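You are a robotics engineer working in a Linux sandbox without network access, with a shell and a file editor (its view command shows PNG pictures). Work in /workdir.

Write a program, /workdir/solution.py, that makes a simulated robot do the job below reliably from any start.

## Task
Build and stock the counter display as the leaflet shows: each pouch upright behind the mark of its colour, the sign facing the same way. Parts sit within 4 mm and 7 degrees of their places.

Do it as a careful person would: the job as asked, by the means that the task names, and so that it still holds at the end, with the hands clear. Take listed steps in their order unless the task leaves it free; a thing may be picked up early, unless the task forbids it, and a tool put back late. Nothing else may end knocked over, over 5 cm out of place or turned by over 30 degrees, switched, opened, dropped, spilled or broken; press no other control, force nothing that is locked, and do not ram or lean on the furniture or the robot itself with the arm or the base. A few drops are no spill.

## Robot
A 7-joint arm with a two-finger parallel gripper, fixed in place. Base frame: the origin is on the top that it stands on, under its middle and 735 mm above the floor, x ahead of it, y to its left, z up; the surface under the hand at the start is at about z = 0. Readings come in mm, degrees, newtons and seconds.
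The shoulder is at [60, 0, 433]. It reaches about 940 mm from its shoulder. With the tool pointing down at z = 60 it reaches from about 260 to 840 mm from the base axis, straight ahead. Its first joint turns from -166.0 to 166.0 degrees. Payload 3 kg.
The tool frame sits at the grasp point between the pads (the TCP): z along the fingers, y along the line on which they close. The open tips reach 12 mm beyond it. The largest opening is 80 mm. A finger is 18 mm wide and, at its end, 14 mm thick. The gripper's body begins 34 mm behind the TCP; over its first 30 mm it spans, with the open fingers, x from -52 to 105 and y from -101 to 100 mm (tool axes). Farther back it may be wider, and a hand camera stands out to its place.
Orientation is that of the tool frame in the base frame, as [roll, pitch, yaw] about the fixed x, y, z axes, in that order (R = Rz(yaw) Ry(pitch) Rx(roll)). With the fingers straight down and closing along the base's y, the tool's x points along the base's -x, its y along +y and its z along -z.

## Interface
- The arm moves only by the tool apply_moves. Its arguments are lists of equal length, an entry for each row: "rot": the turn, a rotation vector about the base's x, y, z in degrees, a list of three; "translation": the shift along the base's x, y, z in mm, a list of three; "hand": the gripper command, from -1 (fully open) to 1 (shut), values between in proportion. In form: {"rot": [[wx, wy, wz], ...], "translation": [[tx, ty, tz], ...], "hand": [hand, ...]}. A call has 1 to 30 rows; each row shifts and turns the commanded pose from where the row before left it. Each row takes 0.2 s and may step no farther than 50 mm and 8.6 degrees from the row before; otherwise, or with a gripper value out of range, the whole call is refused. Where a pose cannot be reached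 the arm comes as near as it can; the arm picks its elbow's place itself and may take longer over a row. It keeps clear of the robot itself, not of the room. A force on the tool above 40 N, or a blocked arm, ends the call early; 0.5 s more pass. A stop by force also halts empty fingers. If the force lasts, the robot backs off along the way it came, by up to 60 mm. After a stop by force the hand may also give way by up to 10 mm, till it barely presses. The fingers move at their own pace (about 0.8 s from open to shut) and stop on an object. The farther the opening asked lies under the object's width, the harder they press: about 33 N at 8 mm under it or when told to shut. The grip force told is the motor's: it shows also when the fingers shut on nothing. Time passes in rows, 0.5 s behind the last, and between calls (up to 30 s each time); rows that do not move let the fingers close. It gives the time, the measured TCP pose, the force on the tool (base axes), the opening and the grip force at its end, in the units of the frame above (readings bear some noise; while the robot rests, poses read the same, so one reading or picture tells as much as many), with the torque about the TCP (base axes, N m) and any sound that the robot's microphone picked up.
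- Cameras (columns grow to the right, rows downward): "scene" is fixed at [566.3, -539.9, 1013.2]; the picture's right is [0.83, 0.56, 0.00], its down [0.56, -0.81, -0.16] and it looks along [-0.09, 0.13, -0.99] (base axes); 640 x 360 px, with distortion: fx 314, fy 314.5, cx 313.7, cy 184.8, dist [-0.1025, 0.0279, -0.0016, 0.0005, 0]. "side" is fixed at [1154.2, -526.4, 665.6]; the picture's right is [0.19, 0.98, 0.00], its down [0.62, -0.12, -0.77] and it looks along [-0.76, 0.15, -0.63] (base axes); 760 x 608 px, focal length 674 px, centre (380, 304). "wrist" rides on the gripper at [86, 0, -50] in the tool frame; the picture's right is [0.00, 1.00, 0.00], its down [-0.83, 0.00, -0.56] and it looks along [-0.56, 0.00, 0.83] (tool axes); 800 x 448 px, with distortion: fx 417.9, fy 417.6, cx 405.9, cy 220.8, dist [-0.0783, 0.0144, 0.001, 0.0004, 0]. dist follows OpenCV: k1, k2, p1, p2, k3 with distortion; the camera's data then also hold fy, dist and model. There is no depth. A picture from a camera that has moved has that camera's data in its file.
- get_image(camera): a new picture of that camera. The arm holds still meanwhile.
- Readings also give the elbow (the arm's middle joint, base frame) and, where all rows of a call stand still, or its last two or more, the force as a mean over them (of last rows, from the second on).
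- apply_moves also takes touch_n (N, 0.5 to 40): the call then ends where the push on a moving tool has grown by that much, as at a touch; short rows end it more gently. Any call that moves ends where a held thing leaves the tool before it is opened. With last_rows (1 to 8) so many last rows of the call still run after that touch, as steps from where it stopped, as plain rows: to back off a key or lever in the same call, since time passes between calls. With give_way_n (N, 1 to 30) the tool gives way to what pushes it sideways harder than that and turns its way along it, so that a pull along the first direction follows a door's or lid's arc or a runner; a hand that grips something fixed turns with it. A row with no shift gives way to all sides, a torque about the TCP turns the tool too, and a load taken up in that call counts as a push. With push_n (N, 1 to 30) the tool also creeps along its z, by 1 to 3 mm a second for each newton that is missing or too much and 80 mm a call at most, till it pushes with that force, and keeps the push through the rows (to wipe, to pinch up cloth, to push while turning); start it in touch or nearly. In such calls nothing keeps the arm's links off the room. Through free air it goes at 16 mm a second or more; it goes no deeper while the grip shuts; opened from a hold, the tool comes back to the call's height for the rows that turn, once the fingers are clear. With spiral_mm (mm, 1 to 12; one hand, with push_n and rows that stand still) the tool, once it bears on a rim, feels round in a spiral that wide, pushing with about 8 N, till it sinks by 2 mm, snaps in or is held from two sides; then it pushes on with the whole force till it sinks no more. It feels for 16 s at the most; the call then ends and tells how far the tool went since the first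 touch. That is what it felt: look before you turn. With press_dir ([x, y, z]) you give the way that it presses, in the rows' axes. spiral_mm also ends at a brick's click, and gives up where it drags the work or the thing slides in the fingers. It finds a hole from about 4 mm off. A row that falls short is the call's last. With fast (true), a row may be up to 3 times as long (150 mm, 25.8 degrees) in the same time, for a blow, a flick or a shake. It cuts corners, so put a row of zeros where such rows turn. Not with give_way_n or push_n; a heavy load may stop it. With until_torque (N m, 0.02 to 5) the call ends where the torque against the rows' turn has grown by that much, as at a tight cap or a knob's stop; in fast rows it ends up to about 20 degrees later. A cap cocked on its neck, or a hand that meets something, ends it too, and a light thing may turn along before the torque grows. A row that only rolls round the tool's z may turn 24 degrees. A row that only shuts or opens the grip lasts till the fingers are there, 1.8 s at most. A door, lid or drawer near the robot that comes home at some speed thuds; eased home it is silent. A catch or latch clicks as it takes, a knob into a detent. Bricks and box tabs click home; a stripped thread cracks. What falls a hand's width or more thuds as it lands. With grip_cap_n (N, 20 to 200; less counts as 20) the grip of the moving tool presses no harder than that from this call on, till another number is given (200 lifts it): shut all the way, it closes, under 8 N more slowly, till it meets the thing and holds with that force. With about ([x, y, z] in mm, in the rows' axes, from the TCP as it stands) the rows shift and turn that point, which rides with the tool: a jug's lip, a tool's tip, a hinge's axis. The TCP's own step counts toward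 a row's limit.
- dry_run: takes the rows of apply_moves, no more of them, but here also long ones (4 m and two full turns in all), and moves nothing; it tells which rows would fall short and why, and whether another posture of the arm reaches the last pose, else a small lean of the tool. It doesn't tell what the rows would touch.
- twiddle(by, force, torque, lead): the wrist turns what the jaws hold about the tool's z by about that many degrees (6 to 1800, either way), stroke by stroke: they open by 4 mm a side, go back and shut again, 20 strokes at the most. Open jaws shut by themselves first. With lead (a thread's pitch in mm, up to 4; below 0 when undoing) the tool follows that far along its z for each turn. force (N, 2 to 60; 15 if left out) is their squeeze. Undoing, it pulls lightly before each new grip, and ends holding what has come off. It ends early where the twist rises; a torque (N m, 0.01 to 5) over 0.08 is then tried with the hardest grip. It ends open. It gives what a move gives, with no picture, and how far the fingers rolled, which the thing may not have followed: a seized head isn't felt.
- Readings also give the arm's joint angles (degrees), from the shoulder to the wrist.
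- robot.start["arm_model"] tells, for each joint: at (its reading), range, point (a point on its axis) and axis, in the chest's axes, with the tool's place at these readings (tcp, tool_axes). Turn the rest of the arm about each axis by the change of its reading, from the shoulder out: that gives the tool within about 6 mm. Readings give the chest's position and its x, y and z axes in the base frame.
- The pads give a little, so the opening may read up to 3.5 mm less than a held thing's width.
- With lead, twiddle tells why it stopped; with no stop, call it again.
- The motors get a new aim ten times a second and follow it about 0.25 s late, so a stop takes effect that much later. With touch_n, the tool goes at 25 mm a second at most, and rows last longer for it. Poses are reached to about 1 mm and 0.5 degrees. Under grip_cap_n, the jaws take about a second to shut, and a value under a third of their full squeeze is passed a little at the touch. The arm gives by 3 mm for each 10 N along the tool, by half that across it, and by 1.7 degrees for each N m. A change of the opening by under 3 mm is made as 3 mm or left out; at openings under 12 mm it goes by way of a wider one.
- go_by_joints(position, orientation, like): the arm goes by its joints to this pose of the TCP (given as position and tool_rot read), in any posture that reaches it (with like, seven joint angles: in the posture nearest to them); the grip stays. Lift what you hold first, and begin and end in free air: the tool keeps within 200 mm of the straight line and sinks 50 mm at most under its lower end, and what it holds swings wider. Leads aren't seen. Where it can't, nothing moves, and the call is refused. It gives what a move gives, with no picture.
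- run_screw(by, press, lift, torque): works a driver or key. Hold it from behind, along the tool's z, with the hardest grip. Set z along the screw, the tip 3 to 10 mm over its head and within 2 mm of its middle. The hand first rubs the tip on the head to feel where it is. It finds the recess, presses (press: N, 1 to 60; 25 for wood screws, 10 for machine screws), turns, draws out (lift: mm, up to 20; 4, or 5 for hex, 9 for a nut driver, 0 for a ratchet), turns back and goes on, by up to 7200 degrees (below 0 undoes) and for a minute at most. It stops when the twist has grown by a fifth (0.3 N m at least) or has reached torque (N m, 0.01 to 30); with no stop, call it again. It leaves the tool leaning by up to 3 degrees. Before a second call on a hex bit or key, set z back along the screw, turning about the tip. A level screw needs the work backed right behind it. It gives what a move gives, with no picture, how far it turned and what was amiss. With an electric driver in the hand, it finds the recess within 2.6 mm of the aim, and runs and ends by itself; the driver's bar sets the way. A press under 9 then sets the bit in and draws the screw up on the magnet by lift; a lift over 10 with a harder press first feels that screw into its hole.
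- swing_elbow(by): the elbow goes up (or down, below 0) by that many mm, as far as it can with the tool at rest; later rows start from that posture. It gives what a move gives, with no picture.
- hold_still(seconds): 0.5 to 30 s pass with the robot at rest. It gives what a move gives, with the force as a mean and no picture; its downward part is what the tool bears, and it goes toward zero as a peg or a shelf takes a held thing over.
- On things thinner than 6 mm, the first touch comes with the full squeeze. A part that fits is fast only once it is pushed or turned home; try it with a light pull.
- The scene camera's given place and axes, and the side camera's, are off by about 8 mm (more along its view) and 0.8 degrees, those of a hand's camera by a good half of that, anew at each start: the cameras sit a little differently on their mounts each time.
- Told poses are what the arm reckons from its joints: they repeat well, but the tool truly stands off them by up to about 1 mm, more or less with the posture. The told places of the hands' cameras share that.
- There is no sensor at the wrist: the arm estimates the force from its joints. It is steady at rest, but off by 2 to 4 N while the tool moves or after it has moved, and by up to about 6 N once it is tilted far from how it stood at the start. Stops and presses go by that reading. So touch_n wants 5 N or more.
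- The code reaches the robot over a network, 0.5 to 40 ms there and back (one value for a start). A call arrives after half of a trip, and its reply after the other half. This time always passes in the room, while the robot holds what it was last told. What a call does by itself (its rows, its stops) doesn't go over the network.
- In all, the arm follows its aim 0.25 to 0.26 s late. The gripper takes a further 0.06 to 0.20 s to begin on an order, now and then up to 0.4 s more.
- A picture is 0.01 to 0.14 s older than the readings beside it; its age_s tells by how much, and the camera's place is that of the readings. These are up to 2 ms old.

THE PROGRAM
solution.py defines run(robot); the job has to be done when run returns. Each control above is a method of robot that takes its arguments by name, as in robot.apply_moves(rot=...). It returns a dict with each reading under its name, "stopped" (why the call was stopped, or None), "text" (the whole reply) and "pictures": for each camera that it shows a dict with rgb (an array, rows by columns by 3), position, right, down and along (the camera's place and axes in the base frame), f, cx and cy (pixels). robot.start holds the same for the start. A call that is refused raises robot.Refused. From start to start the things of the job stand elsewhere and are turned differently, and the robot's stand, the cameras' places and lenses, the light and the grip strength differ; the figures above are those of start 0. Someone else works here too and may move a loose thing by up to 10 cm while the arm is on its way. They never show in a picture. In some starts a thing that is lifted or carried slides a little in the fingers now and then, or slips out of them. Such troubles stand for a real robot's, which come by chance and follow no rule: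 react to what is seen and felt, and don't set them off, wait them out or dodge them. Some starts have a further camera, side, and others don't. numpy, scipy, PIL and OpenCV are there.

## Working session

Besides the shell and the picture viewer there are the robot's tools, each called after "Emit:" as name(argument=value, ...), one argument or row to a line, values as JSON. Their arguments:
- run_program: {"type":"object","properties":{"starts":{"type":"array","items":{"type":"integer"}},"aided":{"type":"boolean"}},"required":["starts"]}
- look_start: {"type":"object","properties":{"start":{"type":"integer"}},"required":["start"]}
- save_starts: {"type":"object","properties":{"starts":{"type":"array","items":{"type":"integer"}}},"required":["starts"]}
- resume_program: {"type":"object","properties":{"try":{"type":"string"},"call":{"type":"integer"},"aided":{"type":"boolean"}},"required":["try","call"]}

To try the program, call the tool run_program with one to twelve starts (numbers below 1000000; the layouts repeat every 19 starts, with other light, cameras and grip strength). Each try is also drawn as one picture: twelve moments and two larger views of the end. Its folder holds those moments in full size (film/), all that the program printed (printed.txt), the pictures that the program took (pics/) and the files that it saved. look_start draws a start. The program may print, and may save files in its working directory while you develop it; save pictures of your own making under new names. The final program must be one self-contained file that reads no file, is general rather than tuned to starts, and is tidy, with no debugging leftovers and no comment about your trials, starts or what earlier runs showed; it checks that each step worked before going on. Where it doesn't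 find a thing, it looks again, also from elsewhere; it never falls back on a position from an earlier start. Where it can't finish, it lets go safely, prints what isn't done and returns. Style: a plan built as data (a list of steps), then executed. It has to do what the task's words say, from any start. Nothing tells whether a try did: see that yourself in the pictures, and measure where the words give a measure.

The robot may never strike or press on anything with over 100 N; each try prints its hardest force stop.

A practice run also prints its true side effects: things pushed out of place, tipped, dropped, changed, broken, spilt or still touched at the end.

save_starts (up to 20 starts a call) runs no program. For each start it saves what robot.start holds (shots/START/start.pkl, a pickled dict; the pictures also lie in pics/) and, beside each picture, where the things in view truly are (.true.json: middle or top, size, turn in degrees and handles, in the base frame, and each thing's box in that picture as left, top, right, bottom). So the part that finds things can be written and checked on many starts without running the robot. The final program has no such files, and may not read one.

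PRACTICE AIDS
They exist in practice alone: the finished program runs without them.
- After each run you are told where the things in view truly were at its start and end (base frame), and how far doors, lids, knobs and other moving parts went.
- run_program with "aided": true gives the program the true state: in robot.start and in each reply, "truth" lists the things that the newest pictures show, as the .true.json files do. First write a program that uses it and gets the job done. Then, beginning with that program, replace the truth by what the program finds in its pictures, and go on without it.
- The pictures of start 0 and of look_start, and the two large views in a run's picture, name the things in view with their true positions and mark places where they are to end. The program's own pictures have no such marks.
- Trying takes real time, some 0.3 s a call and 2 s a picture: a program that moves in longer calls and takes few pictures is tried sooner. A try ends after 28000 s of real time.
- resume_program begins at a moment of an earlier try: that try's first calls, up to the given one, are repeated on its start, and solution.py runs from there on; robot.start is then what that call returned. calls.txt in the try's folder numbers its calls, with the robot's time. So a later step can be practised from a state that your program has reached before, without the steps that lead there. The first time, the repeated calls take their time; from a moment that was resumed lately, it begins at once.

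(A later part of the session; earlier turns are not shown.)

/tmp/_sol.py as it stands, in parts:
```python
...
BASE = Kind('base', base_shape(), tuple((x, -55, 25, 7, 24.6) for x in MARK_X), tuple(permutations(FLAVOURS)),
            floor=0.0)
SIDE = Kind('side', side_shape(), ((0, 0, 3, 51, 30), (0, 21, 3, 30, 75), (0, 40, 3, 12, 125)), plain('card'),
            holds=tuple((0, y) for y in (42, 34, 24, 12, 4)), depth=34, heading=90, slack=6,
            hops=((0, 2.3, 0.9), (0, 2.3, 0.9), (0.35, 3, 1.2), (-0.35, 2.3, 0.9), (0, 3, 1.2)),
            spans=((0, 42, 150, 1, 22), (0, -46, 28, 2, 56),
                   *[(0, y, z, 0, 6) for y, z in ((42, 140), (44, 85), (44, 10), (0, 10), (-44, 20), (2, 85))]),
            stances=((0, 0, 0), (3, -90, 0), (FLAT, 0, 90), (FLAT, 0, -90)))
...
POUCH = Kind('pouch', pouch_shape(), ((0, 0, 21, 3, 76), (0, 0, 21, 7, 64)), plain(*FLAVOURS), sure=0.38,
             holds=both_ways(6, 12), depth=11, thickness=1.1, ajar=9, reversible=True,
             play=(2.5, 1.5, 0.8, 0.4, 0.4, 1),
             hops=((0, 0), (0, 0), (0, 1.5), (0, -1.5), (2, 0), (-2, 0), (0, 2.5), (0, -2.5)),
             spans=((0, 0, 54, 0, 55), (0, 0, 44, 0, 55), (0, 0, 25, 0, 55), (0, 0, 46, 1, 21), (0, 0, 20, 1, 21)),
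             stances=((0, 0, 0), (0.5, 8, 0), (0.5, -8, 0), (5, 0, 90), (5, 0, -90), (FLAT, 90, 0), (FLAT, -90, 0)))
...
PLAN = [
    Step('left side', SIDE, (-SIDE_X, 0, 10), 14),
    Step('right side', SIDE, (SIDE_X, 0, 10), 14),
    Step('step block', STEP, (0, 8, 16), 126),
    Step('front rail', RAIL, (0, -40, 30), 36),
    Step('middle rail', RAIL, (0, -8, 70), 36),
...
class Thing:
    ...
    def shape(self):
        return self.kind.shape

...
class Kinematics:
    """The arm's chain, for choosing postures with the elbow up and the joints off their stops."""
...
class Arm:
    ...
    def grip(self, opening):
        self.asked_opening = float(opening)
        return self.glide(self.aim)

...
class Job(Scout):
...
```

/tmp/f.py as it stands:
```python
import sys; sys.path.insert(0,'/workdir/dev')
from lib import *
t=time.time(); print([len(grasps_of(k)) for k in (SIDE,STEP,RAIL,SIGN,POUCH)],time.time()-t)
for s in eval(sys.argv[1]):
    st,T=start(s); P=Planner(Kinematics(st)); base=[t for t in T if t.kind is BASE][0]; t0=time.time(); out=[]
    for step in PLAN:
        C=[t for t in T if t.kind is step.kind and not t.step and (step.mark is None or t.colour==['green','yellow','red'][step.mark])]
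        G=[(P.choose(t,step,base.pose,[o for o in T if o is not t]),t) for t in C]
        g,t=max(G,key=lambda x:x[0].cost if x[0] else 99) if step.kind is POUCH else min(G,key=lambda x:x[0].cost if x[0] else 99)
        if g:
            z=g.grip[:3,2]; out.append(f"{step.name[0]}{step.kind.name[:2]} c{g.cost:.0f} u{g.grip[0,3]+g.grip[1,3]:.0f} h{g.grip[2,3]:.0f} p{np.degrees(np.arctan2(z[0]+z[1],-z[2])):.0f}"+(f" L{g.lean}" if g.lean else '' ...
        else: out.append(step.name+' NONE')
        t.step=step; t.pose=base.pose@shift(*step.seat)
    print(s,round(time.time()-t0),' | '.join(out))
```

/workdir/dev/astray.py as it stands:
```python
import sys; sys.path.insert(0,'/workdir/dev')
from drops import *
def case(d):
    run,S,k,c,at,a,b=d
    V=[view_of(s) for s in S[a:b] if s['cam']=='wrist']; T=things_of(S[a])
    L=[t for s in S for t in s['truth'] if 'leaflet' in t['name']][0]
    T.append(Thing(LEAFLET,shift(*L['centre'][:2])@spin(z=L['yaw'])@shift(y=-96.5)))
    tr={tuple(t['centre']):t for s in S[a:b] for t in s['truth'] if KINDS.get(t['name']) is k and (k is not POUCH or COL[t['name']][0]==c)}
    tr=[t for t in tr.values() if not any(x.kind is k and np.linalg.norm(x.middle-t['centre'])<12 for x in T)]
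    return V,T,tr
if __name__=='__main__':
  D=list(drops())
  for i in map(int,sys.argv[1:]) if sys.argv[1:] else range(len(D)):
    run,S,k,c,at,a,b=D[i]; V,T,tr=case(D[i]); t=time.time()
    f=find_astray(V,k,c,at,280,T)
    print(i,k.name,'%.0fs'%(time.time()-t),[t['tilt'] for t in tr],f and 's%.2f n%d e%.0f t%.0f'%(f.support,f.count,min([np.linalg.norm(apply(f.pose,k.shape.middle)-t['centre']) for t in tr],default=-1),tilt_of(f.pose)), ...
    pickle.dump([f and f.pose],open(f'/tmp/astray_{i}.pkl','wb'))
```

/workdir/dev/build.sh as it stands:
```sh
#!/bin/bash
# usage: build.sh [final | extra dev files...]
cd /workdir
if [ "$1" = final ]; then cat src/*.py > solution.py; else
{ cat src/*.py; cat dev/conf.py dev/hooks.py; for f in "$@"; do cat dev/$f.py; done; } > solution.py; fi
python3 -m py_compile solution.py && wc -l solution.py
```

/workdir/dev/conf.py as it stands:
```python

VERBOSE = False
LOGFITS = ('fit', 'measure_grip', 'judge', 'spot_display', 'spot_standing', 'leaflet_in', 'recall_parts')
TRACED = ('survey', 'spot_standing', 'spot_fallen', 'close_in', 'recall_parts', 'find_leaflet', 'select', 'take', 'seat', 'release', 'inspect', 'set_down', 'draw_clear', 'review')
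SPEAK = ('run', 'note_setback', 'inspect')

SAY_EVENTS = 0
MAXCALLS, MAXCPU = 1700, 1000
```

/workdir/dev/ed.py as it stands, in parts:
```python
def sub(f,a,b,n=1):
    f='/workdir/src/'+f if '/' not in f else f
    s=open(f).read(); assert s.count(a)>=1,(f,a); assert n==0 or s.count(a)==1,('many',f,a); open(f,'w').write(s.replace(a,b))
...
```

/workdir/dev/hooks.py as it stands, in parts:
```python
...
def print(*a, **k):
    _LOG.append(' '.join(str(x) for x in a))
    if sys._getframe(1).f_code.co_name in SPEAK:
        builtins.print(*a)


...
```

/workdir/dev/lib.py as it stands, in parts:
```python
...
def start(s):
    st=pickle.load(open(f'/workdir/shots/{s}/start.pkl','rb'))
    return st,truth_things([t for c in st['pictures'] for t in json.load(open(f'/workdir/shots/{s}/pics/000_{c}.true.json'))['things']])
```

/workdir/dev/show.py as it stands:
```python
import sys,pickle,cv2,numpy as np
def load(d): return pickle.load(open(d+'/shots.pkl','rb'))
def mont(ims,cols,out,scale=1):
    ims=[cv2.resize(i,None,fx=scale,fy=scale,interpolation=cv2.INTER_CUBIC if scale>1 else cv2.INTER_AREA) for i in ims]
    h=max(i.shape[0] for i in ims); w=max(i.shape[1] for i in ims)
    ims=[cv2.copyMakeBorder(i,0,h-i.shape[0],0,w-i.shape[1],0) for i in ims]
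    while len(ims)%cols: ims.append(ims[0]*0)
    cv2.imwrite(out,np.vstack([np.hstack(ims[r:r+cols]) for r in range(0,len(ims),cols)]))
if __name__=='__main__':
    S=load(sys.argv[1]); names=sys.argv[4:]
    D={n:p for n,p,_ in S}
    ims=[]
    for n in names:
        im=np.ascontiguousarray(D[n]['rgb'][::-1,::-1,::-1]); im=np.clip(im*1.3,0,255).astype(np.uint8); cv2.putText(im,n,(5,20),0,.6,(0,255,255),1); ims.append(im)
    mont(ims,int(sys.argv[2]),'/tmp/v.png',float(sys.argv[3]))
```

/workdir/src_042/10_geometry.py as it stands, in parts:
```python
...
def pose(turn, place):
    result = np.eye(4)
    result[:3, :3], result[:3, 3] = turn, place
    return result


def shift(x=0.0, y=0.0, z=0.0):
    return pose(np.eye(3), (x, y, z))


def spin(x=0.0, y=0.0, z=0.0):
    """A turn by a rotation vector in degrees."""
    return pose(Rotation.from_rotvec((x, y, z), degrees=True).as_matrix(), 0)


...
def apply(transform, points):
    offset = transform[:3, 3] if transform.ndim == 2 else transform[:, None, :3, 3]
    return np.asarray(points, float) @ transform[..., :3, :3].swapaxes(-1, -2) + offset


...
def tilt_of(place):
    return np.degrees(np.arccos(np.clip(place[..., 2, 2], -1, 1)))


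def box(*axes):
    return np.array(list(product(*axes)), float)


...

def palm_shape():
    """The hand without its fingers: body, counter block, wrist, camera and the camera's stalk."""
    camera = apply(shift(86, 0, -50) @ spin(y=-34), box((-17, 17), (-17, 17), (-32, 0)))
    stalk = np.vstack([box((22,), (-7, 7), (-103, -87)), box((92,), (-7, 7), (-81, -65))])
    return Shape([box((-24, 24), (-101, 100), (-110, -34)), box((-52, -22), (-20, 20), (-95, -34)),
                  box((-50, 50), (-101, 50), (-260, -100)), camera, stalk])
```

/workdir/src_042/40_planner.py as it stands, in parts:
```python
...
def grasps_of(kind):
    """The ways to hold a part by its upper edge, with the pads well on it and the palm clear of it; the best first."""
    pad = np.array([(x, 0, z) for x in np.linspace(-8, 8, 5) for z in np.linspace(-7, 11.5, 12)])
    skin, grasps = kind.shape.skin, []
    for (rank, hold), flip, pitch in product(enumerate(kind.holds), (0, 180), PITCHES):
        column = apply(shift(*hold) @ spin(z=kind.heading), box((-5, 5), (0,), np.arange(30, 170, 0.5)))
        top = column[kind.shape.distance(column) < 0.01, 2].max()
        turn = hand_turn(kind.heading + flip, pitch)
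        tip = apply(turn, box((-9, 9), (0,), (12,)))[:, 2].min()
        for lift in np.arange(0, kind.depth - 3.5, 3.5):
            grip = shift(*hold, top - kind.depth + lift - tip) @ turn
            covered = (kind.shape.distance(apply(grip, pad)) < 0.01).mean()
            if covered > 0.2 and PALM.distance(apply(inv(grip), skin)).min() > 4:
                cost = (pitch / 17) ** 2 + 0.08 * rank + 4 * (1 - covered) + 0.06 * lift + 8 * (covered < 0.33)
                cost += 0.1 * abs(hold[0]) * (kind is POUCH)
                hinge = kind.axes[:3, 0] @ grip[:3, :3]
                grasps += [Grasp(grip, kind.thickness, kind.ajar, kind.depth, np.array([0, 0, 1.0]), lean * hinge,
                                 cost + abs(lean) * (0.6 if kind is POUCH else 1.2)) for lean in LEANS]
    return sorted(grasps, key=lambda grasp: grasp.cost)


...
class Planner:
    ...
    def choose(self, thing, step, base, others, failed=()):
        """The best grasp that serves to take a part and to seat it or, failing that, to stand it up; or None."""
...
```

```bash
cd /workdir; cat dev/plan.py; sed -n 1,60p dev/lib.py
```

```text
import sys; sys.path.insert(0,'/workdir/dev')
from astray import *
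D=list(drops())
for i in map(int,sys.argv[1:]):
    run,S,k,c,at,a,b=D[i]; V,T,tr=case(D[i]); P=pickle.load(open(f'/tmp/astray_{i}.pkl','rb'))[0]
    st,_=start(int(run.split('/')[1])); PL=Planner(Kinematics(st)); B=[t for t in T if t.kind is BASE][0]
    step=[s for s in PLAN if s.kind is k][0]; th=Thing(k,P,(c,)*3,astray=True); t=time.time()
    g=PL.choose(th,step,B.pose,T); t1=time.time()-t
    line=f'{i} {k.name} at {th.middle.round()} tilt {tilt_of(P):.0f} {t1:.0f}s '
    if g is None:
        j=Scout.__new__(Scout); j.views=[view_of(s,S[a]['mount']) for s in S[:14] if s['cam']=='wrist']+V; j.things=T+[th]; j.base=B; t=time.time()
        r=PL.drag(th,step,B.pose,T,j.ground())
        print(line,'drag',r and (r[0][:3,3].round(),(r[1]-r[0])[:3,3].round(),round(180-tilt_of(r[0]))),'%.0fs'%(time.time()-t),flush=True); continue
    line+=f"{'final' if g.seat is not None else 'pinch'} c={g.cost:.1f} w={g.width:.0f} grip={g.grip[:3,3].round()} pitch={180-tilt_of(g.pick(P)):.0f} spare={g.spare}"
    if g.seat is None:
        j=Scout.__new__(Scout); j.views=[view_of(s,S[a]['mount']) for s in S[:14] if s['cam']=='wrist']+V; j.things=T; j.base=B; t=time.time()
        pl=PL.park(th,g.grip,g.ajar,step,B.pose,T,j.ground())
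        line+=' park %.0fs '%(time.time()-t)
        if pl is None: line+='NONE'
        else:
            q=PL.choose(replace(th,pose=pl),step,B.pose,T)
            line+=f"{pl[:3,3].round()} up={pl[2,:3].round(1)} pitch={180-tilt_of(pl@g.grip):.0f} next={q and (round(q.cost,1),q.seat is not None)}"
    print(line,flush=True)
import glob,sys,pickle,time,json,types
_src=''.join(open(f).read() for f in sorted(glob.glob('/workdir/src/*.py')))
open('/tmp/_sol.py','w').write(_src)
exec(compile(_src,'/tmp/_sol.py','exec'))
np.set_printoptions(precision=2,suppress=True,linewidth=170)
from show import mont, load
def draw(view,items,im=None,s=2,others=()):
    if im is None: im=cv2.resize(np.ascontiguousarray(view.rgb[...,::-1]),None,fx=s,fy=s,interpolation=cv2.INTER_CUBIC)
    for shape,place in items:
        sc,_=probe([view],shape,place,others,5)
        if not sc: continue
        for p,f,w in zip(sc[0].pixels,sc[0].found(),sc[0].weights):
            cv2.circle(im,tuple(np.round(((p+.5)*s-.5)*16).astype(int)),20,((0,255,0) if w==1 else (255,255,0)) if f else (0,0,255),-1,cv2.LINE_AA,4)
    return im
def mkview(p,o,mount=None):
    v=View(p)
    if o.get('position') is not None:
        v.tool=pose(Rotation.from_euler('xyz',o['tool_rot'],degrees=True).as_matrix(),o['position']); v.opening=o['opening']
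    if mount is not None: v.eye=v.told@mount
    return v
NS=types.SimpleNamespace
KINDS={'display base':BASE,'display side':SIDE,'blue step block':STEP,'pink rail':RAIL,'yellow sign board':SIGN,'chilli pouch':POUCH,'lime pouch':POUCH,'cheese pouch':POUCH}
COL={'chilli pouch':('red',)*3,'lime pouch':('green',)*3,'cheese pouch':('yellow',)*3}
def truth_things(L):
    D={(t['name'],tuple(t['centre'])):t for t in L if t['name'] in KINDS}
    return [Thing(KINDS[t['name']],shift(*t['centre'][:2],t['foot_top_z'][0])@spin(z=t['yaw']),COL.get(t['name'])) for t in D.values()]
def start(s):
    st=pickle.load(open(f'/workdir/shots/{s}/start.pkl','rb'))
    return st,truth_things([t for c in st['pictures'] for t in json.load(open(f'/workdir/shots/{s}/pics/000_{c}.true.json'))['things']])
```

```bash
cd /workdir; python3 - <<'E'
import sys; sys.path.insert(0,'/workdir/dev')
from ed import *
sub('40_planner.py',"""    \"\"\"The ways to hold a part by its upper edge, with the pads well on it and the palm clear of it; the best first.\"\"\"
""","""    \"\"\"The ways to hold a part by its upper edge, with the pads well on it and the palm clear of it; the best first.

    A part that comes close to the lens blocks the view and can't be measured.
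    \"\"\"
""")
sub('40_planner.py',"""                cost += 0.1 * abs(hold[0]) * (kind is POUCH)
""","""                cost += 0.1 * abs(hold[0]) * (kind is POUCH)
                cost += max(0, 42 - np.linalg.norm(skin - apply(grip, LENS[:3, 3]), axis=1).min()) / 8
""")
sub('10_geometry.py',"""def palm_shape():
    \"\"\"The hand without its fingers: body, counter block, wrist, camera and the camera's stalk.\"\"\"
    camera = apply(shift(86, 0, -50) @ spin(y=-34), box((-17, 17), (-17, 17), (-32, 0)))
""","""LENS = shift(86, 0, -50) @ spin(y=-34)


def palm_shape():
    \"\"\"The hand without its fingers: body, counter block, wrist, camera and the camera's stalk.\"\"\"
    camera = apply(LENS, box((-17, 17), (-17, 17), (-32, 0)))
""")
E
cat > /tmp/g4.py <<'E'
import sys; sys.path.insert(0,'/workdir/dev')
from lib import *
lens=np.array([86,0,-50.])
for s in map(int,sys.argv[1:]):
    st,T=start(s); P=Planner(Kinematics(st)); base=[t for t in T if t.kind is BASE][0]; line=f'{s} L{s%19}: '
    for step in PLAN[:6]+PLAN[-1:]:
        opts=[(p,P.choose(p,step,base.pose,[t for t in T if t is not p])) for p in T if p.kind is step.kind and not p.step]
        opts=[o for o in opts if o[1]]
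        if not opts: line+=' NONE'; continue
        p,g=min(opts,key=lambda o:o[1].cost); p.pose=base.pose@g.seat; p.step=step
        L=np.linalg.norm(step.kind.shape.skin-apply(g.grip,lens),axis=1).min()
        if step.kind is SIDE: line+=' (%d,%d,%s c%.1f L%d)'%(g.grip[1,3],round(np.degrees(np.arcsin(g.grip[1,2]))),'back' if g.grip[1,0]>0 else 'front',g.cost,L)
        else: line+=' [x%d p%d c%.1f L%d]'%(g.grip[0,3],180-round(tilt_of(g.grip)),g.cost,L)
    print(line,flush=True)
E
python3 /tmp/g4.py $(seq 200 209) > /tmp/a.txt & python3 /tmp/g4.py $(seq 210 218) > /tmp/b.txt; wait; cat /tmp/a.txt /tmp/b.txt
```

```text
200 L10:  (42,22,back c3.5 L79) (24,29,back c4.5 L40) [x-32 p0 c5.5 L49] [x0 p0 c0.3 L41] [x0 p0 c3.1 L52] [x0 p0 c3.3 L52] [x0 p8 c0.6 L44]
201 L11:  (42,0,back c0.3 L81) (42,0,back c0.4 L81) [x-32 p0 c2.5 L49] [x0 p8 c0.5 L50] [x0 p0 c3.2 L52] [x0 p0 c3.3 L52] [x0 p8 c0.2 L44]
202 L12:  (24,29,back c4.8 L40) (24,29,back c5.0 L40) [x38 p8 c5.2 L41] [x8 p8 c0.9 L50] [x0 p0 c3.1 L52] [x0 p0 c3.3 L52] [x0 p0 c0.6 L42]
203 L13:  (12,15,back c3.6 L32) (24,29,back c4.3 L40) [x-24 p8 c9.5 L65] [x0 p0 c0.3 L41] [x0 p0 c3.1 L52] [x0 p0 c3.3 L52] [x0 p0 c0.6 L42]
204 L14:  (42,22,back c3.1 L79) (24,29,back c4.5 L40) [x-32 p0 c6.9 L49] [x34 p0 c0.8 L41] [x0 p0 c3.1 L52] [x0 p0 c3.3 L52] [x0 p8 c0.5 L44]
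205 L15:  (42,0,back c0.3 L81) (42,0,back c0.3 L81) [x-32 p0 c2.3 L49] [x0 p8 c0.3 L50] [x0 p0 c3.1 L52] [x0 p0 c3.5 L52] [x0 p8 c0.2 L44]
206 L16:  (42,29,back c3.8 L79) (24,29,back c4.5 L40) [x38 p8 c4.1 L41] [x0 p0 c0.3 L41] [x0 p0 c3.1 L52] [x0 p0 c3.3 L52] [x0 p0 c0.6 L42]
207 L17:  (42,0,back c0.3 L81) (42,0,back c0.3 L81) [x32 p0 c2.2 L49] [x8 p8 c0.3 L50] [x0 p0 c3.1 L52] [x0 p0 c3.3 L52] [x0 p8 c0.2 L44]
208 L18:  (24,29,back c4.6 L40) (24,29,back c4.5 L40) [x-32 p0 c17.4 L53] [x0 p0 c0.3 L41] [x0 p0 c3.1 L52] [x0 p0 c3.3 L52] [x0 p0 c0.6 L42]
209 L0:  (24,29,back c4.3 L40) (4,36,front c5.6 L53) [x-32 p0 c4.5 L49] [x0 p0 c0.3 L41] [x0 p0 c3.1 L52] [x0 p0 c3.3 L52] [x0 p0 c0.7 L42]
210 L1:  (4,36,front c6.8 L53) (4,36,front c5.5 L53) [x32 p0 c2.2 L49] [x0 p0 c0.3 L41] [x0 p0 c3.1 L52] [x0 p0 c3.3 L52] [x0 p8 c1.3 L44]
211 L2:  (4,36,front c6.8 L53) (4,36,front c5.6 L53) [x32 p0 c2.2 L49] [x0 p0 c0.3 L41] [x0 p0 c3.1 L52] [x0 p0 c3.3 L52] [x0 p8 c1.4 L44]
212 L3:  (42,0,back c0.3 L81) (42,0,back c0.3 L81) [x-32 p0 c2.3 L49] [x0 p8 c0.2 L50] [x0 p0 c3.1 L52] [x0 p0 c3.5 L52] [x0 p8 c0.2 L44]
213 L4:  (42,0,back c0.3 L81) (42,0,back c0.3 L81) [x32 p0 c2.2 L49] [x0 p8 c0.2 L50] [x0 p0 c3.1 L52] [x0 p0 c3.3 L52] [x0 p8 c0.2 L44]
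214 L5:  (42,-15,front c1.2 L80) (42,-15,front c1.2 L80) [x32 p0 c2.2 L49] [x0 p8 c0.2 L50] [x0 p0 c3.1 L52] [x0 p0 c3.5 L52] [x0 p8 c0.2 L44]
215 L6:  (12,22,back c4.0 L30) (24,29,back c4.7 L40) [x32 p0 c2.2 L49] [x0 p0 c0.3 L41] [x0 p0 c3.1 L52] [x0 p0 c3.1 L52] [x0 p0 c0.6 L42]
216 L7:  (12,22,back c4.7 L30) (34,22,front c6.5 L75) [x-24 p8 c10.3 L65] [x0 p0 c0.3 L41] [x0 p0 c3.1 L52] [x0 p0 c3.2 L52] [x0 p0 c0.6 L42]
217 L8:  (24,29,back c5.3 L40) (4,36,front c5.4 L53) [x32 p0 c2.8 L49] [x0 p0 c0.3 L41] [x0 p0 c3.1 L52] [x0 p0 c3.3 L52] [x0 p8 c0.8 L44]
218 L9:  (42,29,front c3.9 L70) (24,29,back c4.7 L40) [x-32 p0 c7.3 L49] [x0 p0 c0.3 L41] [x0 p0 c3.1 L52] [x0 p0 c3.3 L52] [x0 p0 c0.6 L42]
```

```bash
cd /workdir; cat > dev/sides.py <<'E'

_undone0 = Job.undone
Job.undone = lambda self: [s for s in _undone0(self) if s.kind is SIDE]
MAXCALLS = 330
E
dev/build.sh sides
```

```text
2423 solution.py
```

Emit:
run_program(
  starts=[323,343,2,12],
  aided=true,
)

```text
start 323: the program ran to its end; ended at 347 s after 194 calls; force stops 0; side effects: none; picture: runs/051_start323/film.png
truly, at the start (base frame, mm): display base middle [481.0, -293.0, 12.0], turned 82.0 degrees; display side middle [153.0, -216.0, 90.0], turned 4.0 degrees; display side middle [242.0, -211.0, 90.0], turned 4.0 degrees; blue step block middle [730.0, -412.0, 37.0], turned -3.0 degrees; pink rail middle [216.0, -426.0, 24.0], turned 4.0 degrees; pink rail middle [214.0, -386.0, 24.0], turned 4.0 degrees; pink rail middle [211.0, -346.0, 24.0], turned 4.0 degrees; yellow sign board middle [209.0, -306.0, 40.0], turned 4.0 degrees; chilli pouch middle [653.0, -344.0, 52.0], turned -3.0 degrees; lime pouch middle [733.0, -349.0, 52.0], turned -3.0 degrees;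 cheese pouch middle [813.0, -353.0, 52.0], turned -3.0 degrees; cheese pouch middle [657.0, -265.0, 52.0], turned -3.0 degrees; chilli pouch middle [737.0, -269.0, 52.0], turned -3.0 degrees; lime pouch middle [817.0, -273.0, 52.0], turned -3.0 degrees; display parts tray middle [208.0, -301.0, 13.0], turned 4.0 degrees; counter display leaflet middle [444.0, -18.0, 133.0], turned -1.0 degrees
truly, at the end (base frame, mm): display base middle [479.0, -292.0, 12.0], turned 82.0 degrees; display side middle [493.0, -198.0, 94.0], turned 82.0 degrees; display side middle [467.0, -386.0, 94.0], turned 82.0 degrees; blue step block middle [730.0, -412.0, 37.0], turned -3.0 degrees; pink rail middle [216.0, -426.0, 24.0], turned 4.0 degrees; pink rail middle [214.0, -386.0, 24.0], turned 4.0 degrees; pink rail middle [211.0, -346.0, 24.0], turned 4.0 degrees; yellow sign board middle [209.0, -306.0, 40.0], turned 4.0 degrees; chilli pouch middle [653.0, -344.0, 52.0], turned -3.0 degrees; lime pouch middle [733.0, -349.0, 52.0], turned -3.0 degrees; cheese pouch middle [813.0, -353.0, 52.0], turned -3.0 degrees; cheese pouch middle [657.0, -265.0, 52.0], turned -3.0 degrees; chilli pouch middle [737.0, -269.0, 52.0], turned -3.0 degrees; lime pouch middle [817.0, -273.0, 52.0], turned -3.0 degrees; counter display leaflet middle [444.0, -18.0, 133.0], turned -1.0 degrees; pouch tray middle [735.0, -304.0, 13.0], turned -3.0 degrees
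The display is done.
   base [ 479.5 -292.8] 82.2 marks ('green', 'yellow', 'red')
END calls 194 pics 45 time 347.1 cpu 81

start 343: the program ran to its end; ended at 365 s after 207 calls; force stops 0; side effects: none; picture: runs/051_start343/film.png
truly, at the start (base frame, mm): display base middle [426.0, -286.0, 12.0], turned 78.0 degrees; display side middle [56.0, -221.0, 90.0], turned 2.0 degrees; display side middle [146.0, -218.0, 90.0], turned 2.0 degrees; blue step block middle [671.0, -396.0, 37.0], turned -5.0 degrees; pink rail middle [113.0, -432.0, 24.0], turned 2.0 degrees; pink rail middle [112.0, -392.0, 24.0], turned 2.0 degrees; pink rail middle [110.0, -352.0, 24.0], turned 2.0 degrees; yellow sign board middle [109.0, -312.0, 40.0], turned 2.0 degrees; chilli pouch middle [597.0, -326.0, 52.0], turned -5.0 degrees; lime pouch middle [677.0, -334.0, 52.0], turned -5.0 degrees; cheese pouch middle [756.0, -341.0, 52.0], turned -5.0 degrees; cheese pouch middle [604.0, -247.0, 52.0], turned -5.0 degrees; chilli pouch middle [684.0, -254.0, 52.0], turned -5.0 degrees; lime pouch middle [764.0, -261.0, 52.0], turned -5.0 degrees; display parts tray middle [109.0, -307.0, 13.0], turned 2.0 degrees
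truly, at the end (base frame, mm): display base middle [424.0, -285.0, 12.0], turned 78.0 degrees; display side middle [445.0, -192.0, 94.0], turned 78.0 degrees; display side middle [404.0, -378.0, 94.0], turned 78.0 degrees; blue step block middle [671.0, -396.0, 37.0], turned -5.0 degrees; pink rail middle [113.0, -432.0, 24.0], turned 2.0 degrees; pink rail middle [112.0, -392.0, 24.0], turned 2.0 degrees; pink rail middle [110.0, -352.0, 24.0], turned 2.0 degrees; yellow sign board middle [109.0, -312.0, 40.0], turned 2.0 degrees; chilli pouch middle [597.0, -326.0, 52.0], turned -5.0 degrees; lime pouch middle [677.0, -334.0, 52.0], turned -5.0 degrees; cheese pouch middle [756.0, -341.0, 52.0], turned -5.0 degrees; cheese pouch middle [604.0, -247.0, 52.0], turned -5.0 degrees; chilli pouch middle [684.0, -254.0, 52.0], turned -5.0 degrees; lime pouch middle [764.0, -261.0, 52.0], turned -5.0 degrees; counter display leaflet middle [394.0, -5.0, 133.0], turned -4.0 degrees; pouch tray middle [681.0, -289.0, 13.0], turned -5.0 degrees
The display is done.
   base [ 424.  -284.8] 77.8 marks ('green', 'yellow', 'red')
END calls 207 pics 45 time 365.2 cpu 85

start 2: the program ran to its end; ended at 339 s after 200 calls; force stops 0; side effects: none; picture: runs/051_start2/film.png
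truly, at the start (base frame, mm): display base middle [418.0, -267.0, 12.0], turned 77.0 degrees; display side middle [63.0, -213.0, 90.0], turned 1.0 degrees; display side middle [153.0, -212.0, 90.0], turned 1.0 degrees; blue step block middle [675.0, -425.0, 37.0], turned -6.0 degrees; pink rail middle [115.0, -426.0, 24.0], turned 1.0 degrees; pink rail middle [115.0, -386.0, 24.0], turned 1.0 degrees; pink rail middle [115.0, -346.0, 24.0], turned 1.0 degrees; yellow sign board middle [114.0, -306.0, 40.0], turned 1.0 degrees; chilli pouch middle [602.0, -354.0, 52.0], turned -6.0 degrees; lime pouch middle [682.0, -363.0, 52.0], turned -6.0 degrees; cheese pouch middle [761.0, -371.0, 52.0], turned -6.0 degrees; cheese pouch middle [611.0, -275.0, 52.0], turned -6.0 degrees; chilli pouch middle [690.0, -283.0, 52.0], turned -6.0 degrees; lime pouch middle [770.0, -292.0, 52.0], turned -6.0 degrees; counter display leaflet middle [445.0, 7.0, 133.0], turned -6.0 degrees
truly, at the end (base frame, mm): display base middle [416.0, -266.0, 12.0], turned 77.0 degrees; display side middle [437.0, -174.0, 94.0], turned 77.0 degrees; display side middle [396.0, -359.0, 94.0], turned 77.0 degrees; blue step block middle [675.0, -425.0, 37.0], turned -6.0 degrees; pink rail middle [115.0, -426.0, 24.0], turned 1.0 degrees; pink rail middle [115.0, -386.0, 24.0], turned 1.0 degrees; pink rail middle [115.0, -346.0, 24.0], turned 1.0 degrees; yellow sign board middle [114.0, -306.0, 40.0], turned 1.0 degrees; chilli pouch middle [602.0, -354.0, 52.0], turned -6.0 degrees; lime pouch middle [682.0, -363.0, 52.0], turned -6.0 degrees; cheese pouch middle [761.0, -371.0, 52.0], turned -6.0 degrees; cheese pouch middle [611.0, -275.0, 52.0], turned -6.0 degrees; chilli pouch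 middle [690.0, -283.0, 52.0], turned -6.0 degrees; lime pouch middle [770.0, -292.0, 52.0], turned -6.0 degrees; counter display leaflet middle [445.0, 7.0, 133.0], turned -6.0 degrees; pouch tray middle [687.0, -318.0, 13.0], turned -6.0 degrees
The display is done.
   base [ 415.7 -266.2] 77.4 marks ('green', 'yellow', 'red')
END calls 200 pics 44 time 338.5 cpu 70

start 12: the program ran to its end; ended at 306 s after 180 calls; force stops 0; side effects: none; picture: runs/051_start12/film.png
truly, at the start (base frame, mm): display base middle [454.0, -369.0, 12.0], turned 78.0 degrees; display side middle [70.0, -253.0, 90.0], turned -1.0 degrees; display side middle [160.0, -254.0, 90.0], turned -1.0 degrees; blue step block middle [709.0, -436.0, 37.0], turned 6.0 degrees; pink rail middle [118.0, -467.0, 24.0], turned -1.0 degrees; pink rail middle [119.0, -427.0, 24.0], turned -1.0 degrees; pink rail middle [119.0, -387.0, 24.0], turned -1.0 degrees; yellow sign board middle [119.0, -347.0, 40.0], turned -1.0 degrees; chilli pouch middle [623.0, -381.0, 52.0], turned 6.0 degrees; lime pouch middle [702.0, -373.0, 52.0], turned 6.0 degrees; cheese pouch middle [782.0, -366.0, 52.0], turned 6.0 degrees; cheese pouch middle [615.0, -302.0, 52.0], turned 6.0 degrees; chilli pouch middle [694.0, -294.0, 52.0], turned 6.0 degrees; lime pouch middle [774.0, -286.0, 52.0], turned 6.0 degrees; display parts tray middle [119.0, -342.0, 13.0], turned -1.0 degrees
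truly, at the end (base frame, mm): display base middle [452.0, -368.0, 12.0], turned 78.0 degrees; display side middle [472.0, -275.0, 94.0], turned 78.0 degrees; display side middle [434.0, -462.0, 94.0], turned 78.0 degrees; blue step block middle [709.0, -436.0, 37.0], turned 6.0 degrees; pink rail middle [118.0, -467.0, 24.0], turned -1.0 degrees; pink rail middle [119.0, -427.0, 24.0], turned -1.0 degrees; pink rail middle [119.0, -387.0, 24.0], turned -1.0 degrees; yellow sign board middle [119.0, -347.0, 40.0], turned -1.0 degrees; chilli pouch middle [623.0, -381.0, 52.0], turned 6.0 degrees; lime pouch middle [702.0, -373.0, 52.0], turned 6.0 degrees; cheese pouch middle [782.0, -366.0, 52.0], turned 6.0 degrees; cheese pouch middle [615.0, -302.0, 52.0], turned 6.0 degrees; chilli pouch middle [694.0, -294.0, 52.0], turned 6.0 degrees; lime pouch middle [774.0, -286.0, 52.0], turned 6.0 degrees; counter display leaflet middle [447.0, -59.0, 133.0], turned -1.0 degrees; pouch tray middle [698.0, -329.0, 13.0], turned 6.0 degrees
The display is done.
   base [ 451.9 -368.3] 78.4 marks ('green', 'yellow', 'red')
END calls 180 pics 41 time 305.7 cpu 67
```

```bash
cd /workdir; for s in 323 343 2 12; do echo == $s; grep -E "grasp \[|measure_grip|held |force on the tool|judge|Setback| release" runs/051_start$s/log.txt | cut -c1-150 | sed 's/fit measure_grip .*side.. //; s/apply_moves.*F=/F=/; s/j=.*//' ; done
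```

```text
== 323
    grasp [  0.    24.   114.86] z [ 0.    0.48 -0.87] x [0.   0.87 0.48] lean [0. 0. 0.] cost 4.7 at [ 242.56 -210.77    5.7 ] seat [-95.2   0.   10.
    held display side v26 off [0.22 0.84 0.16] tilt 0 o=5.8
    v[26] d=[ 0.18 -0.04  0.08 -0.12  0.04 -0.02] s=0.88 n=66 ends=0.00 w=1
    held display side v27 off [-0.44 -0.09  0.31] tilt 0 o=5.8
    v[27] d=[-0.03 -0.12  0.01 -0.03 -0.02 -0.01] s=0.86 n=77 ends=0.40 w=1
    held display side v28 off [-0.2   0.59  0.02] tilt 0 o=5.8
    v[28] d=[ 0.43 -0.28 -0.21  0.14  0.52  0.08] s=0.69 n=66 ends=0.60 w=1
    v[28] d=[ 0.08 -0.23  0.61  0.2   0.62 -0.01] s=0.71 n=71 ends=0.67 w=1
    v[28] d=[ 0.08 -0.23  0.47  0.2   0.63 -0.01] s=0.68 n=72 ends=0.67 w=1
  [103] F=[0.7, 0.1, 2.1] o=5.8 
    held display side v29 off [ 0.52 -0.25 -0.1 ] tilt 0 o=5.8
    v[29] d=[ 0.18 -0.26 -0.24  0.13  0.48  0.04] s=0.76 n=89 ends=0.33 w=1
[105] t=221.6 release
    fit judge ['side'] v[30, 31] d=[ 0.6  -0.68  0.19 -0.09 -0.16 -0.17] s=0.85 n=335 ends=0.87 w=2
    grasp [ 0.  4. 96.] z [ 0.    0.59 -0.81] x [-0.   -0.81 -0.59] lean [-0.  0.  0.] cost 5.6 at [ 152.73 -216.54    5.08] seat [95.2  0.  10. ] wid
    held display side v35 off [ 0.48  0.61 -0.11] tilt 0 o=5.4
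    v[35] d=[-0.73  0.13  0.08 -0.12  0.08 -0.23] s=0.71 n=47 ends=0.38 w=1
    v[35] d=[-0.18  0.09 -0.34  0.04 -0.09 -0.2 ] s=0.66 n=47 ends=0.18 w=1
    v[35] d=[ 0.7  -0.11 -1.35  0.17 -0.68  0.03] s=0.73 n=46 ends=0.36 w=1
    held display side v36 off [ 0.45  0.68 -0.16] tilt 0 o=5.4
    v[36] d=[-0.95 -0.1   0.11 -0.03  0.    0.08] s=0.84 n=51 ends=0.54 w=1
    held display side v37 off [ 0.31  0.08 -0.47] tilt 0 o=5.4
    v[37] d=[-0.82 -0.14 -0.06  0.03  0.06  0.01] s=0.85 n=51 ends=0.54 w=1
  [159] F=[1.2, 0.1, 0.3] o=5.4 
    held display side v38 off [ 0.06  0.54 -0.12] tilt 5 o=5.4
    v[38] d=[-0.83 -0.06  0.09  0.01  0.02 -0.  ] s=0.81 n=52 ends=0.46 w=1
  [170] F=[1.1, 0.4, 1.2] o=5.4 
    held display side v39 off [-0.01  0.24 -0.89] tilt 0 o=5.4
    v[39] d=[-0.85 -0.21 -0.12  0.18 -0.01  0.02] s=0.83 n=48 ends=0.46 w=1
[172] t=307.9 release
    fit judge ['side'] v[40, 41] d=[-0.26  0.43  0.29 -0.13  0.04  0.37] s=0.89 n=384 ends=0.91 w=2
    fit judge ['side'] v[42, 43, 44] d=[-0.23 -0.07 -0.49 -0.1   0.09  0.07] s=0.86 n=460 ends=0.87 w=3
    fit judge ['side'] v[42, 43, 44] d=[-0.1  -0.23 -0.22  0.09 -0.12 -0.34] s=0.84 n=610 ends=0.88 w=3
== 343
    grasp [ 0.  4. 96.] z [ 0.    0.59 -0.81] x [-0.   -0.81 -0.59] lean [-0.  0.  0.] cost 6.8 at [ 146.36 -217.54    6.15] seat [-95.2   0.   10. ] 
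    held display side v26 off [ 0.08 -0.23 -0.79] tilt 0 o=5.7
    v[26] d=[ 0.12  0.36 -0.25 -0.42 -0.04 -0.22] s=0.81 n=50 ends=0.46 w=1
    held display side v27 off [ 0.38 -0.11 -1.14] tilt 0 o=5.7
    v[27] d=[ 0.16  0.   -0.39 -0.15  0.06 -0.02] s=0.82 n=50 ends=0.54 w=1
    held display side v28 off [ 0.48 -0.01 -0.63] tilt 0 o=5.7
    v[28] d=[ 0.34  0.12 -0.45 -0.18  0.09 -0.14] s=0.83 n=50 ends=0.38 w=1
  [118] F=[-1.5, 0.5, 2.5] o=5.7 
    held display side v29 off [-0.43  0.57 -0.75] tilt 0 o=5.7
    v[29] d=[ 0.21  0.12 -0.37 -0.12  0.1  -0.11] s=0.76 n=44 ends=0.46 w=1
[120] t=239.4 release
    fit judge ['side'] v[30, 31] d=[-0.36  0.38  0.4  -0.05 -0.08 -0.06] s=0.92 n=385 ends=0.94 w=2
    grasp [ 0.  4. 96.] z [ 0.    0.59 -0.81] x [-0.   -0.81 -0.59] lean [-0.  0.  0.] cost 5.5 at [  56.2  -220.42    6.39] seat [95.2  0.  10. ] wid
    held display side v35 off [ 0.16  0.18 -0.43] tilt 0 o=5.7
    v[35] d=[-0.02  0.24 -0.61  0.05  0.02 -0.17] s=0.81 n=49 ends=0.62 w=1
    held display side v36 off [-0.06  0.64 -1.09] tilt 1 o=5.7
    v[36] d=[ 0.06 -0.01 -0.68 -0.01  0.05 -0.05] s=0.83 n=49 ends=0.54 w=1
    held display side v37 off [ 0.25  0.33 -0.42] tilt 0 o=5.7
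    v[37] d=[ 0.04  0.24 -0.56 -0.34  0.07 -0.2 ] s=0.85 n=49 ends=0.62 w=1
  [172] F=[-0.5, 0.7, -0.4] o=5.7 
    held display side v38 off [ 0.21  0.74 -0.24] tilt 3 o=5.7
    v[38] d=[ 0.14  0.2  -0.55 -0.14  0.04 -0.23] s=0.87 n=49 ends=0.62 w=1
  [183] F=[-1.5, 0.9, 3.2] o=5.7 
    held display side v39 off [ 0.5  -0.12 -0.36] tilt 0 o=5.7
    v[39] d=[-0.12 -0.05 -0.72  0.07  0.19 -0.26] s=0.88 n=48 ends=0.54 w=1
[185] t=327.3 release
    fit judge ['side'] v[40, 41] d=[-0.39  0.58  0.73  0.03  0.02 -0.12] s=0.90 n=396 ends=0.91 w=2
    fit judge ['side'] v[42, 43, 44] d=[-0.13  0.14 -0.43  0.07 -0.07 -0.02] s=0.89 n=507 ends=0.92 w=3
    fit judge ['side'] v[42, 43, 44] d=[-0.12  0.   -0.17  0.11 -0.07  0.14] s=0.89 n=524 ends=0.91 w=3
== 2
    grasp [ 0.  4. 96.] z [ 0.    0.59 -0.81] x [-0.   -0.81 -0.59] lean [-0.  0.  0.] cost 6.8 at [ 152.8  -211.53    6.45] seat [-95.2   0.   10. ] 
    held display side v22 off [ 0.64  0.39 -0.2 ] tilt 0 o=5.5
    v[22] d=[ 0.15  0.3  -0.5  -0.07  0.19 -0.01] s=0.89 n=49 ends=0.66 w=1
    held display side v23 off [ 0.68  0.17 -0.21] tilt 0 o=5.5
    v[23] d=[ 0.11  0.07 -0.54  0.08  0.04  0.19] s=0.87 n=49 ends=0.58 w=1
    held display side v24 off [-0.18  0.47 -0.38] tilt 0 o=5.5
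    v[24] d=[ 0.06  0.12 -0.52 -0.02 -0.02  0.11] s=0.86 n=51 ends=0.42 w=1
  [101] F=[-2.4, 0.3, 1.7] o=5.5 
    held display side v25 off [ 0.41 -0.02 -0.57] tilt 0 o=5.5
    v[25] d=[ 0.19  0.1  -0.71  0.06  0.18  0.14] s=0.81 n=49 ends=0.34 w=1
[103] t=201.7 release
    fit judge ['side'] v[26, 27] d=[-0.1  -0.14  0.44  0.16 -0.17 -0.11] s=0.87 n=380 ends=0.90 w=2
    grasp [ 0.  4. 96.] z [ 0.    0.59 -0.81] x [-0.   -0.81 -0.59] lean [-0.  0.  0.] cost 5.6 at [  62.51 -212.3     6.88] seat [95.2  0.  10. ] wid
    held display side v31 off [ 0.56 -0.19  0.09] tilt 0 o=5.5
    v[31] d=[ 0.21  0.23 -0.64  0.05  0.24  0.03] s=0.85 n=50 ends=0.62 w=1
    held display side v32 off [0.69 0.45 0.1 ] tilt 0 o=5.5
    v[32] d=[ 0.24  0.19 -0.56 -0.08  0.1   0.08] s=0.86 n=50 ends=0.58 w=1
    held display side v33 off [ 0.29  0.72 -0.01] tilt 0 o=5.5
    v[33] d=[ 0.17  0.24 -0.52 -0.05  0.11  0.05] s=0.79 n=49 ends=0.42 w=1
  [151] F=[-1.0, -0.5, -0.2] o=5.5 
    held display side v34 off [ 0.94 -0.12 -0.11] tilt 4 o=5.5
    v[34] d=[ 0.05  0.25 -0.45 -0.06 -0.01  0.1 ] s=0.81 n=49 ends=0.42 w=1
  [156] F=[-0.3, -0.1, -0.1] o=5.5 
    held display side v35 off [ 0.17  0.02 -0.13] tilt 4 o=5.5
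    v[35] d=[ 0.12  0.11 -0.35 -0.08 -0.04  0.17] s=0.84 n=50 ends=0.50 w=1
  [161] F=[-2.0, -0.8, 1.4] o=5.5 
    held display side v36 off [ 0.05  0.73 -0.62] tilt 4 o=5.5
    v[36] d=[ 0.16  0.12 -0.31 -0.13 -0.04  0.13] s=0.77 n=50 ends=0.42 w=1
  [166] F=[-0.9, 0.1, 1.4] o=5.5 
    held display side v37 off [ 0.17  0.3  -0.72] tilt 4 o=5.5
    v[37] d=[-0.02  0.09  0.03 -0.04 -0.1   0.19] s=0.75 n=50 ends=0.33 w=1
  [175] F=[-1.1, -0.9, 1.2] o=5.5 
  [176] F=[-1.3, -0.3, 2.6] o=5.5 
    held display side v38 off [ 0.96 -0.11 -0.27] tilt 1 o=5.5
    v[38] d=[ 0.12  0.05 -0.49 -0.04  0.04  0.33] s=0.69 n=50 ends=0.50 w=1
    v[38] d=[ 0.42  0.05 -0.38 -0.25 -0.07  0.23] s=0.70 n=51 ends=0.45 w=1
    v[38] d=[ 1.06  0.12 -1.03 -0.31 -1.92  0.07] s=0.68 n=53 ends=0.18 w=1
[178] t=300.1 release
    fit judge ['side'] v[39, 40] d=[-0.04  0.46  0.49  0.36 -0.01  0.61] s=0.89 n=387 ends=0.92 w=2
    fit judge ['side'] v[41, 42, 43] d=[ 0.06  0.17 -0.26  0.07  0.14  0.01] s=0.87 n=509 ends=0.89 w=3
    fit judge ['side'] v[41, 42, 43] d=[ 0.02 -0.07  0.02 -0.07 -0.03  0.  ] s=0.88 n=515 ends=0.89 w=3
== 12
    grasp [  0.    24.   114.86] z [ 0.    0.48 -0.87] x [0.   0.87 0.48] lean [0. 0. 0.] cost 4.7 at [ 159.97 -254.23    6.62] seat [-95.2   0.   10.
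    held display side v22 off [-0.01 -0.56  0.  ] tilt 0 o=5.5
    v[22] d=[-0.6   0.04 -0.2  -0.05  0.09 -0.02] s=0.87 n=103 ends=0.00 w=1
    held display side v23 off [-0.16  0.81  0.46] tilt 0 o=5.5
    v[23] d=[-0.45  0.14 -0.45 -0.08  0.18 -0.01] s=0.89 n=102 ends=0.60 w=1
    held display side v24 off [-0.19  0.66  0.32] tilt 0 o=5.5
    v[24] d=[-0.71  0.14 -0.19 -0.06  0.02 -0.02] s=0.75 n=102 ends=0.40 w=1
    v[24] d=[ 0.03  0.24 -2.   -0.19  1.2   0.01] s=0.66 n=100 ends=0.00 w=1
    v[24] d=[-0.54  0.14  1.7  -0.06  0.44  0.03] s=0.75 n=102 ends=0.80 w=1
  [95] F=[-2.3, -1.5, -0.1] o=5.5 
    held display side v25 off [-0.67  0.5   0.55] tilt 0 o=5.5
    v[25] d=[-0.81  0.05 -0.28 -0.05 -0.12 -0.02] s=0.74 n=92 ends=0.00 w=1
    v[25] d=[-0.92  0.05 -2.66 -0.06 -0.17  0.02] s=0.78 n=92 ends=0.33 w=1
    v[25] d=[-0.93  0.06 -1.76 -0.07 -0.32 -0.01] s=0.82 n=94 ends=0.67 w=1
[97] t=195.6 release
    fit judge ['side'] v[26, 27] d=[ 0.11  0.56  0.14  0.17 -0.28 -0.04] s=0.85 n=334 ends=0.87 w=2
    grasp [  0.    24.   114.86] z [ 0.    0.48 -0.87] x [0.   0.87 0.48] lean [0. 0. 0.] cost 5.0 at [  69.72 -253.67    6.87] seat [95.2  0.  10. ] 
    held display side v31 off [ 0.44  0.77 -0.5 ] tilt 0 o=5.5
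    v[31] d=[ 0.18  0.14 -0.56 -0.17 -0.36 -0.07] s=0.93 n=104 ends=0.29 w=1
    held display side v32 off [-0.16  0.76 -1.12] tilt 0 o=5.5
    v[32] d=[-1.    0.3  -0.23  0.    0.05  0.01] s=0.93 n=102 ends=0.40 w=1
    held display side v33 off [-0.37  1.36  0.64] tilt 0 o=5.5
    v[33] d=[-0.16  0.11 -0.26 -0.09 -0.42 -0.04] s=0.91 n=104 ends=0.57 w=1
  [149] F=[-1.6, -2.7, 0.4] o=5.5 
    held display side v34 off [-0.24  0.46 -0.65] tilt 5 o=5.5
    v[34] d=[ 0.11  0.   -0.25  0.08 -0.26  0.08] s=0.96 n=104 ends=0.57 w=1
  [156] F=[-3.8, -3.4, 0.1] o=5.5 
    held display side v35 off [-0.32  0.4  -0.43] tilt 0 o=5.5
    v[35] d=[-0.24  0.05 -0.3   0.16 -0.67  0.12] s=0.88 n=96 ends=0.40 w=1
[158] t=270.6 release
    fit judge ['side'] v[36, 37] d=[0.78 0.68 0.35 0.03 0.64 0.44] s=0.86 n=331 ends=0.88 w=2
    fit judge ['side'] v[38, 39, 40] d=[-0.14  0.06 -0.23 -0.16  0.06 -0.13] s=0.91 n=517 ends=0.93 w=3
    fit judge ['side'] v[38, 39, 40] d=[-0.16 -0.16 -0.51 -0.17 -0.33 -0.16] s=0.85 n=531 ends=0.87 w=3
```

```bash
cd /workdir; grep -E "^\s+\[(151|156|161|166|175|176)\]|fit fit ..base.. v\[3[3-8]\]" runs/051_start2/log.txt | cut -c1-200; sed -n 147,178p runs/051_start2/calls.txt | cut -c1-220; python3 dev/shots.py 051/2 2 1 1 33 34 36 38; cat dev/hops.py | head -40
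```

```text
    fit fit ['base'] v[33] d=[-0.52 -0.51 -0.45  0.28  0.02  0.02] s=0.98 n=196 ends=0.83 w=1
  [151] apply_moves t=275.6 p=[429.5, -171.5, 123.4] F=[-1.0, -0.5, -0.2] o=5.5 j=[-23, 28, 0, 130, -7, 53, -185] stop=stopped in row 3: the force on the tool changed by as much a []
    fit fit ['base'] v[34] d=[-0.11 -0.   -0.44  0.3   0.02  0.07] s=0.99 n=202 ends=0.92 w=1
  [156] apply_moves t=279.8 p=[428.8, -171.8, 123.5] F=[-0.3, -0.1, -0.1] o=5.5 j=[-23, 28, 0, 131, -7, 52, -185] stop=stopped in row 4: the force on the tool changed by as much a []
    fit fit ['base'] v[35] d=[ 0.15  0.04 -0.25  0.34  0.01 -0.07] s=1.00 n=202 ends=0.96 w=1
  [161] apply_moves t=284.0 p=[429.6, -171.0, 123.1] F=[-2.0, -0.8, 1.4] o=5.5 j=[-23, 28, 0, 130, -7, 53, -185] stop=stopped in row 4: the force on the tool changed by as much a []
    fit fit ['base'] v[36] d=[ 0.07 -0.35 -0.42  0.34  0.01  0.04] s=0.99 n=204 ends=0.92 w=1
  [166] apply_moves t=288.1 p=[429.1, -172.0, 123.3] F=[-0.9, 0.1, 1.4] o=5.5 j=[-24, 28, 0, 131, -7, 52, -185] stop=stopped in row 3: the force on the tool changed by as much a []
    fit fit ['base'] v[37] d=[-0.25  0.25 -0.29  0.37 -0.03 -0.02] s=0.99 n=202 ends=0.96 w=1
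  [175] apply_moves t=295.4 p=[428.7, -172.1, 120.8] F=[-1.1, -0.9, 1.2] o=5.5 j=[-24, 28, 0, 130, -7, 52, -185] stop=stopped in row 4: the force on the tool changed by as much a []
  [176] apply_moves t=299.0 p=[434.0, -172.9, 106.3] F=[-1.3, -0.3, 2.6] o=5.5 j=[-23, 33, 0, 125, -7, 58, -184] stop=stopped in row 15: the force on the tool changed by as much  []
    fit fit ['base'] v[38] d=[ 0.42  0.63 -0.35  0.26  0.04  0.59] s=0.96 n=195 ends=0.86 w=1
147 272.1 s apply_moves
148 272.8 s apply_moves
149 273.6 s apply_moves
150 274.4 s apply_moves
151 275.6 s apply_moves
152 276.6 s hold_still
153 276.6 s get_image
154 277.7 s apply_moves
155 278.4 s apply_moves
156 279.8 s apply_moves
157 280.9 s hold_still
158 280.9 s get_image
159 282.0 s apply_moves
160 282.7 s apply_moves
161 284.0 s apply_moves
162 285.0 s hold_still
163 285.1 s get_image
164 286.1 s apply_moves
165 286.8 s apply_moves
166 288.1 s apply_moves
167 289.1 s hold_still
168 289.2 s get_image
169 290.1 s apply_moves
170 290.9 s apply_moves
171 291.6 s apply_moves
172 292.3 s apply_moves
173 293.1 s apply_moves
174 293.8 s apply_moves
175 295.4 s apply_moves
176 299.0 s apply_moves
177 300.1 s hold_still
178 300.1 s get_image
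import sys,re,glob
for d in sys.argv[1:]:
    out=[];cur=None
    for l in open(d+'/log.txt'):
        m=re.match(r'\[(\d+)\] t=[\d.]+ (\w+) ?(.*)',l)
        if m:
            if cur: out.append(f'{cur[0]}:{len(cur[1])-2}'+(f'({cur[2]})' if 'side' in cur[0] else ''))
            cur=[''.join(w[0] for w in m[3].split()[:-1])+m[3].split()[-1],set(),None] if m[2]=='seat' else None
        elif cur:
            m=re.search(r'measure_grip.* v\[(\d+)\] d=\[([^\]]*)\]',l)
            if m:
                cur[1].add(m[1])
                if len(cur[1])==2: cur[2]=m[2].split()[1]
    print(d[5:],' '.join(out))
```

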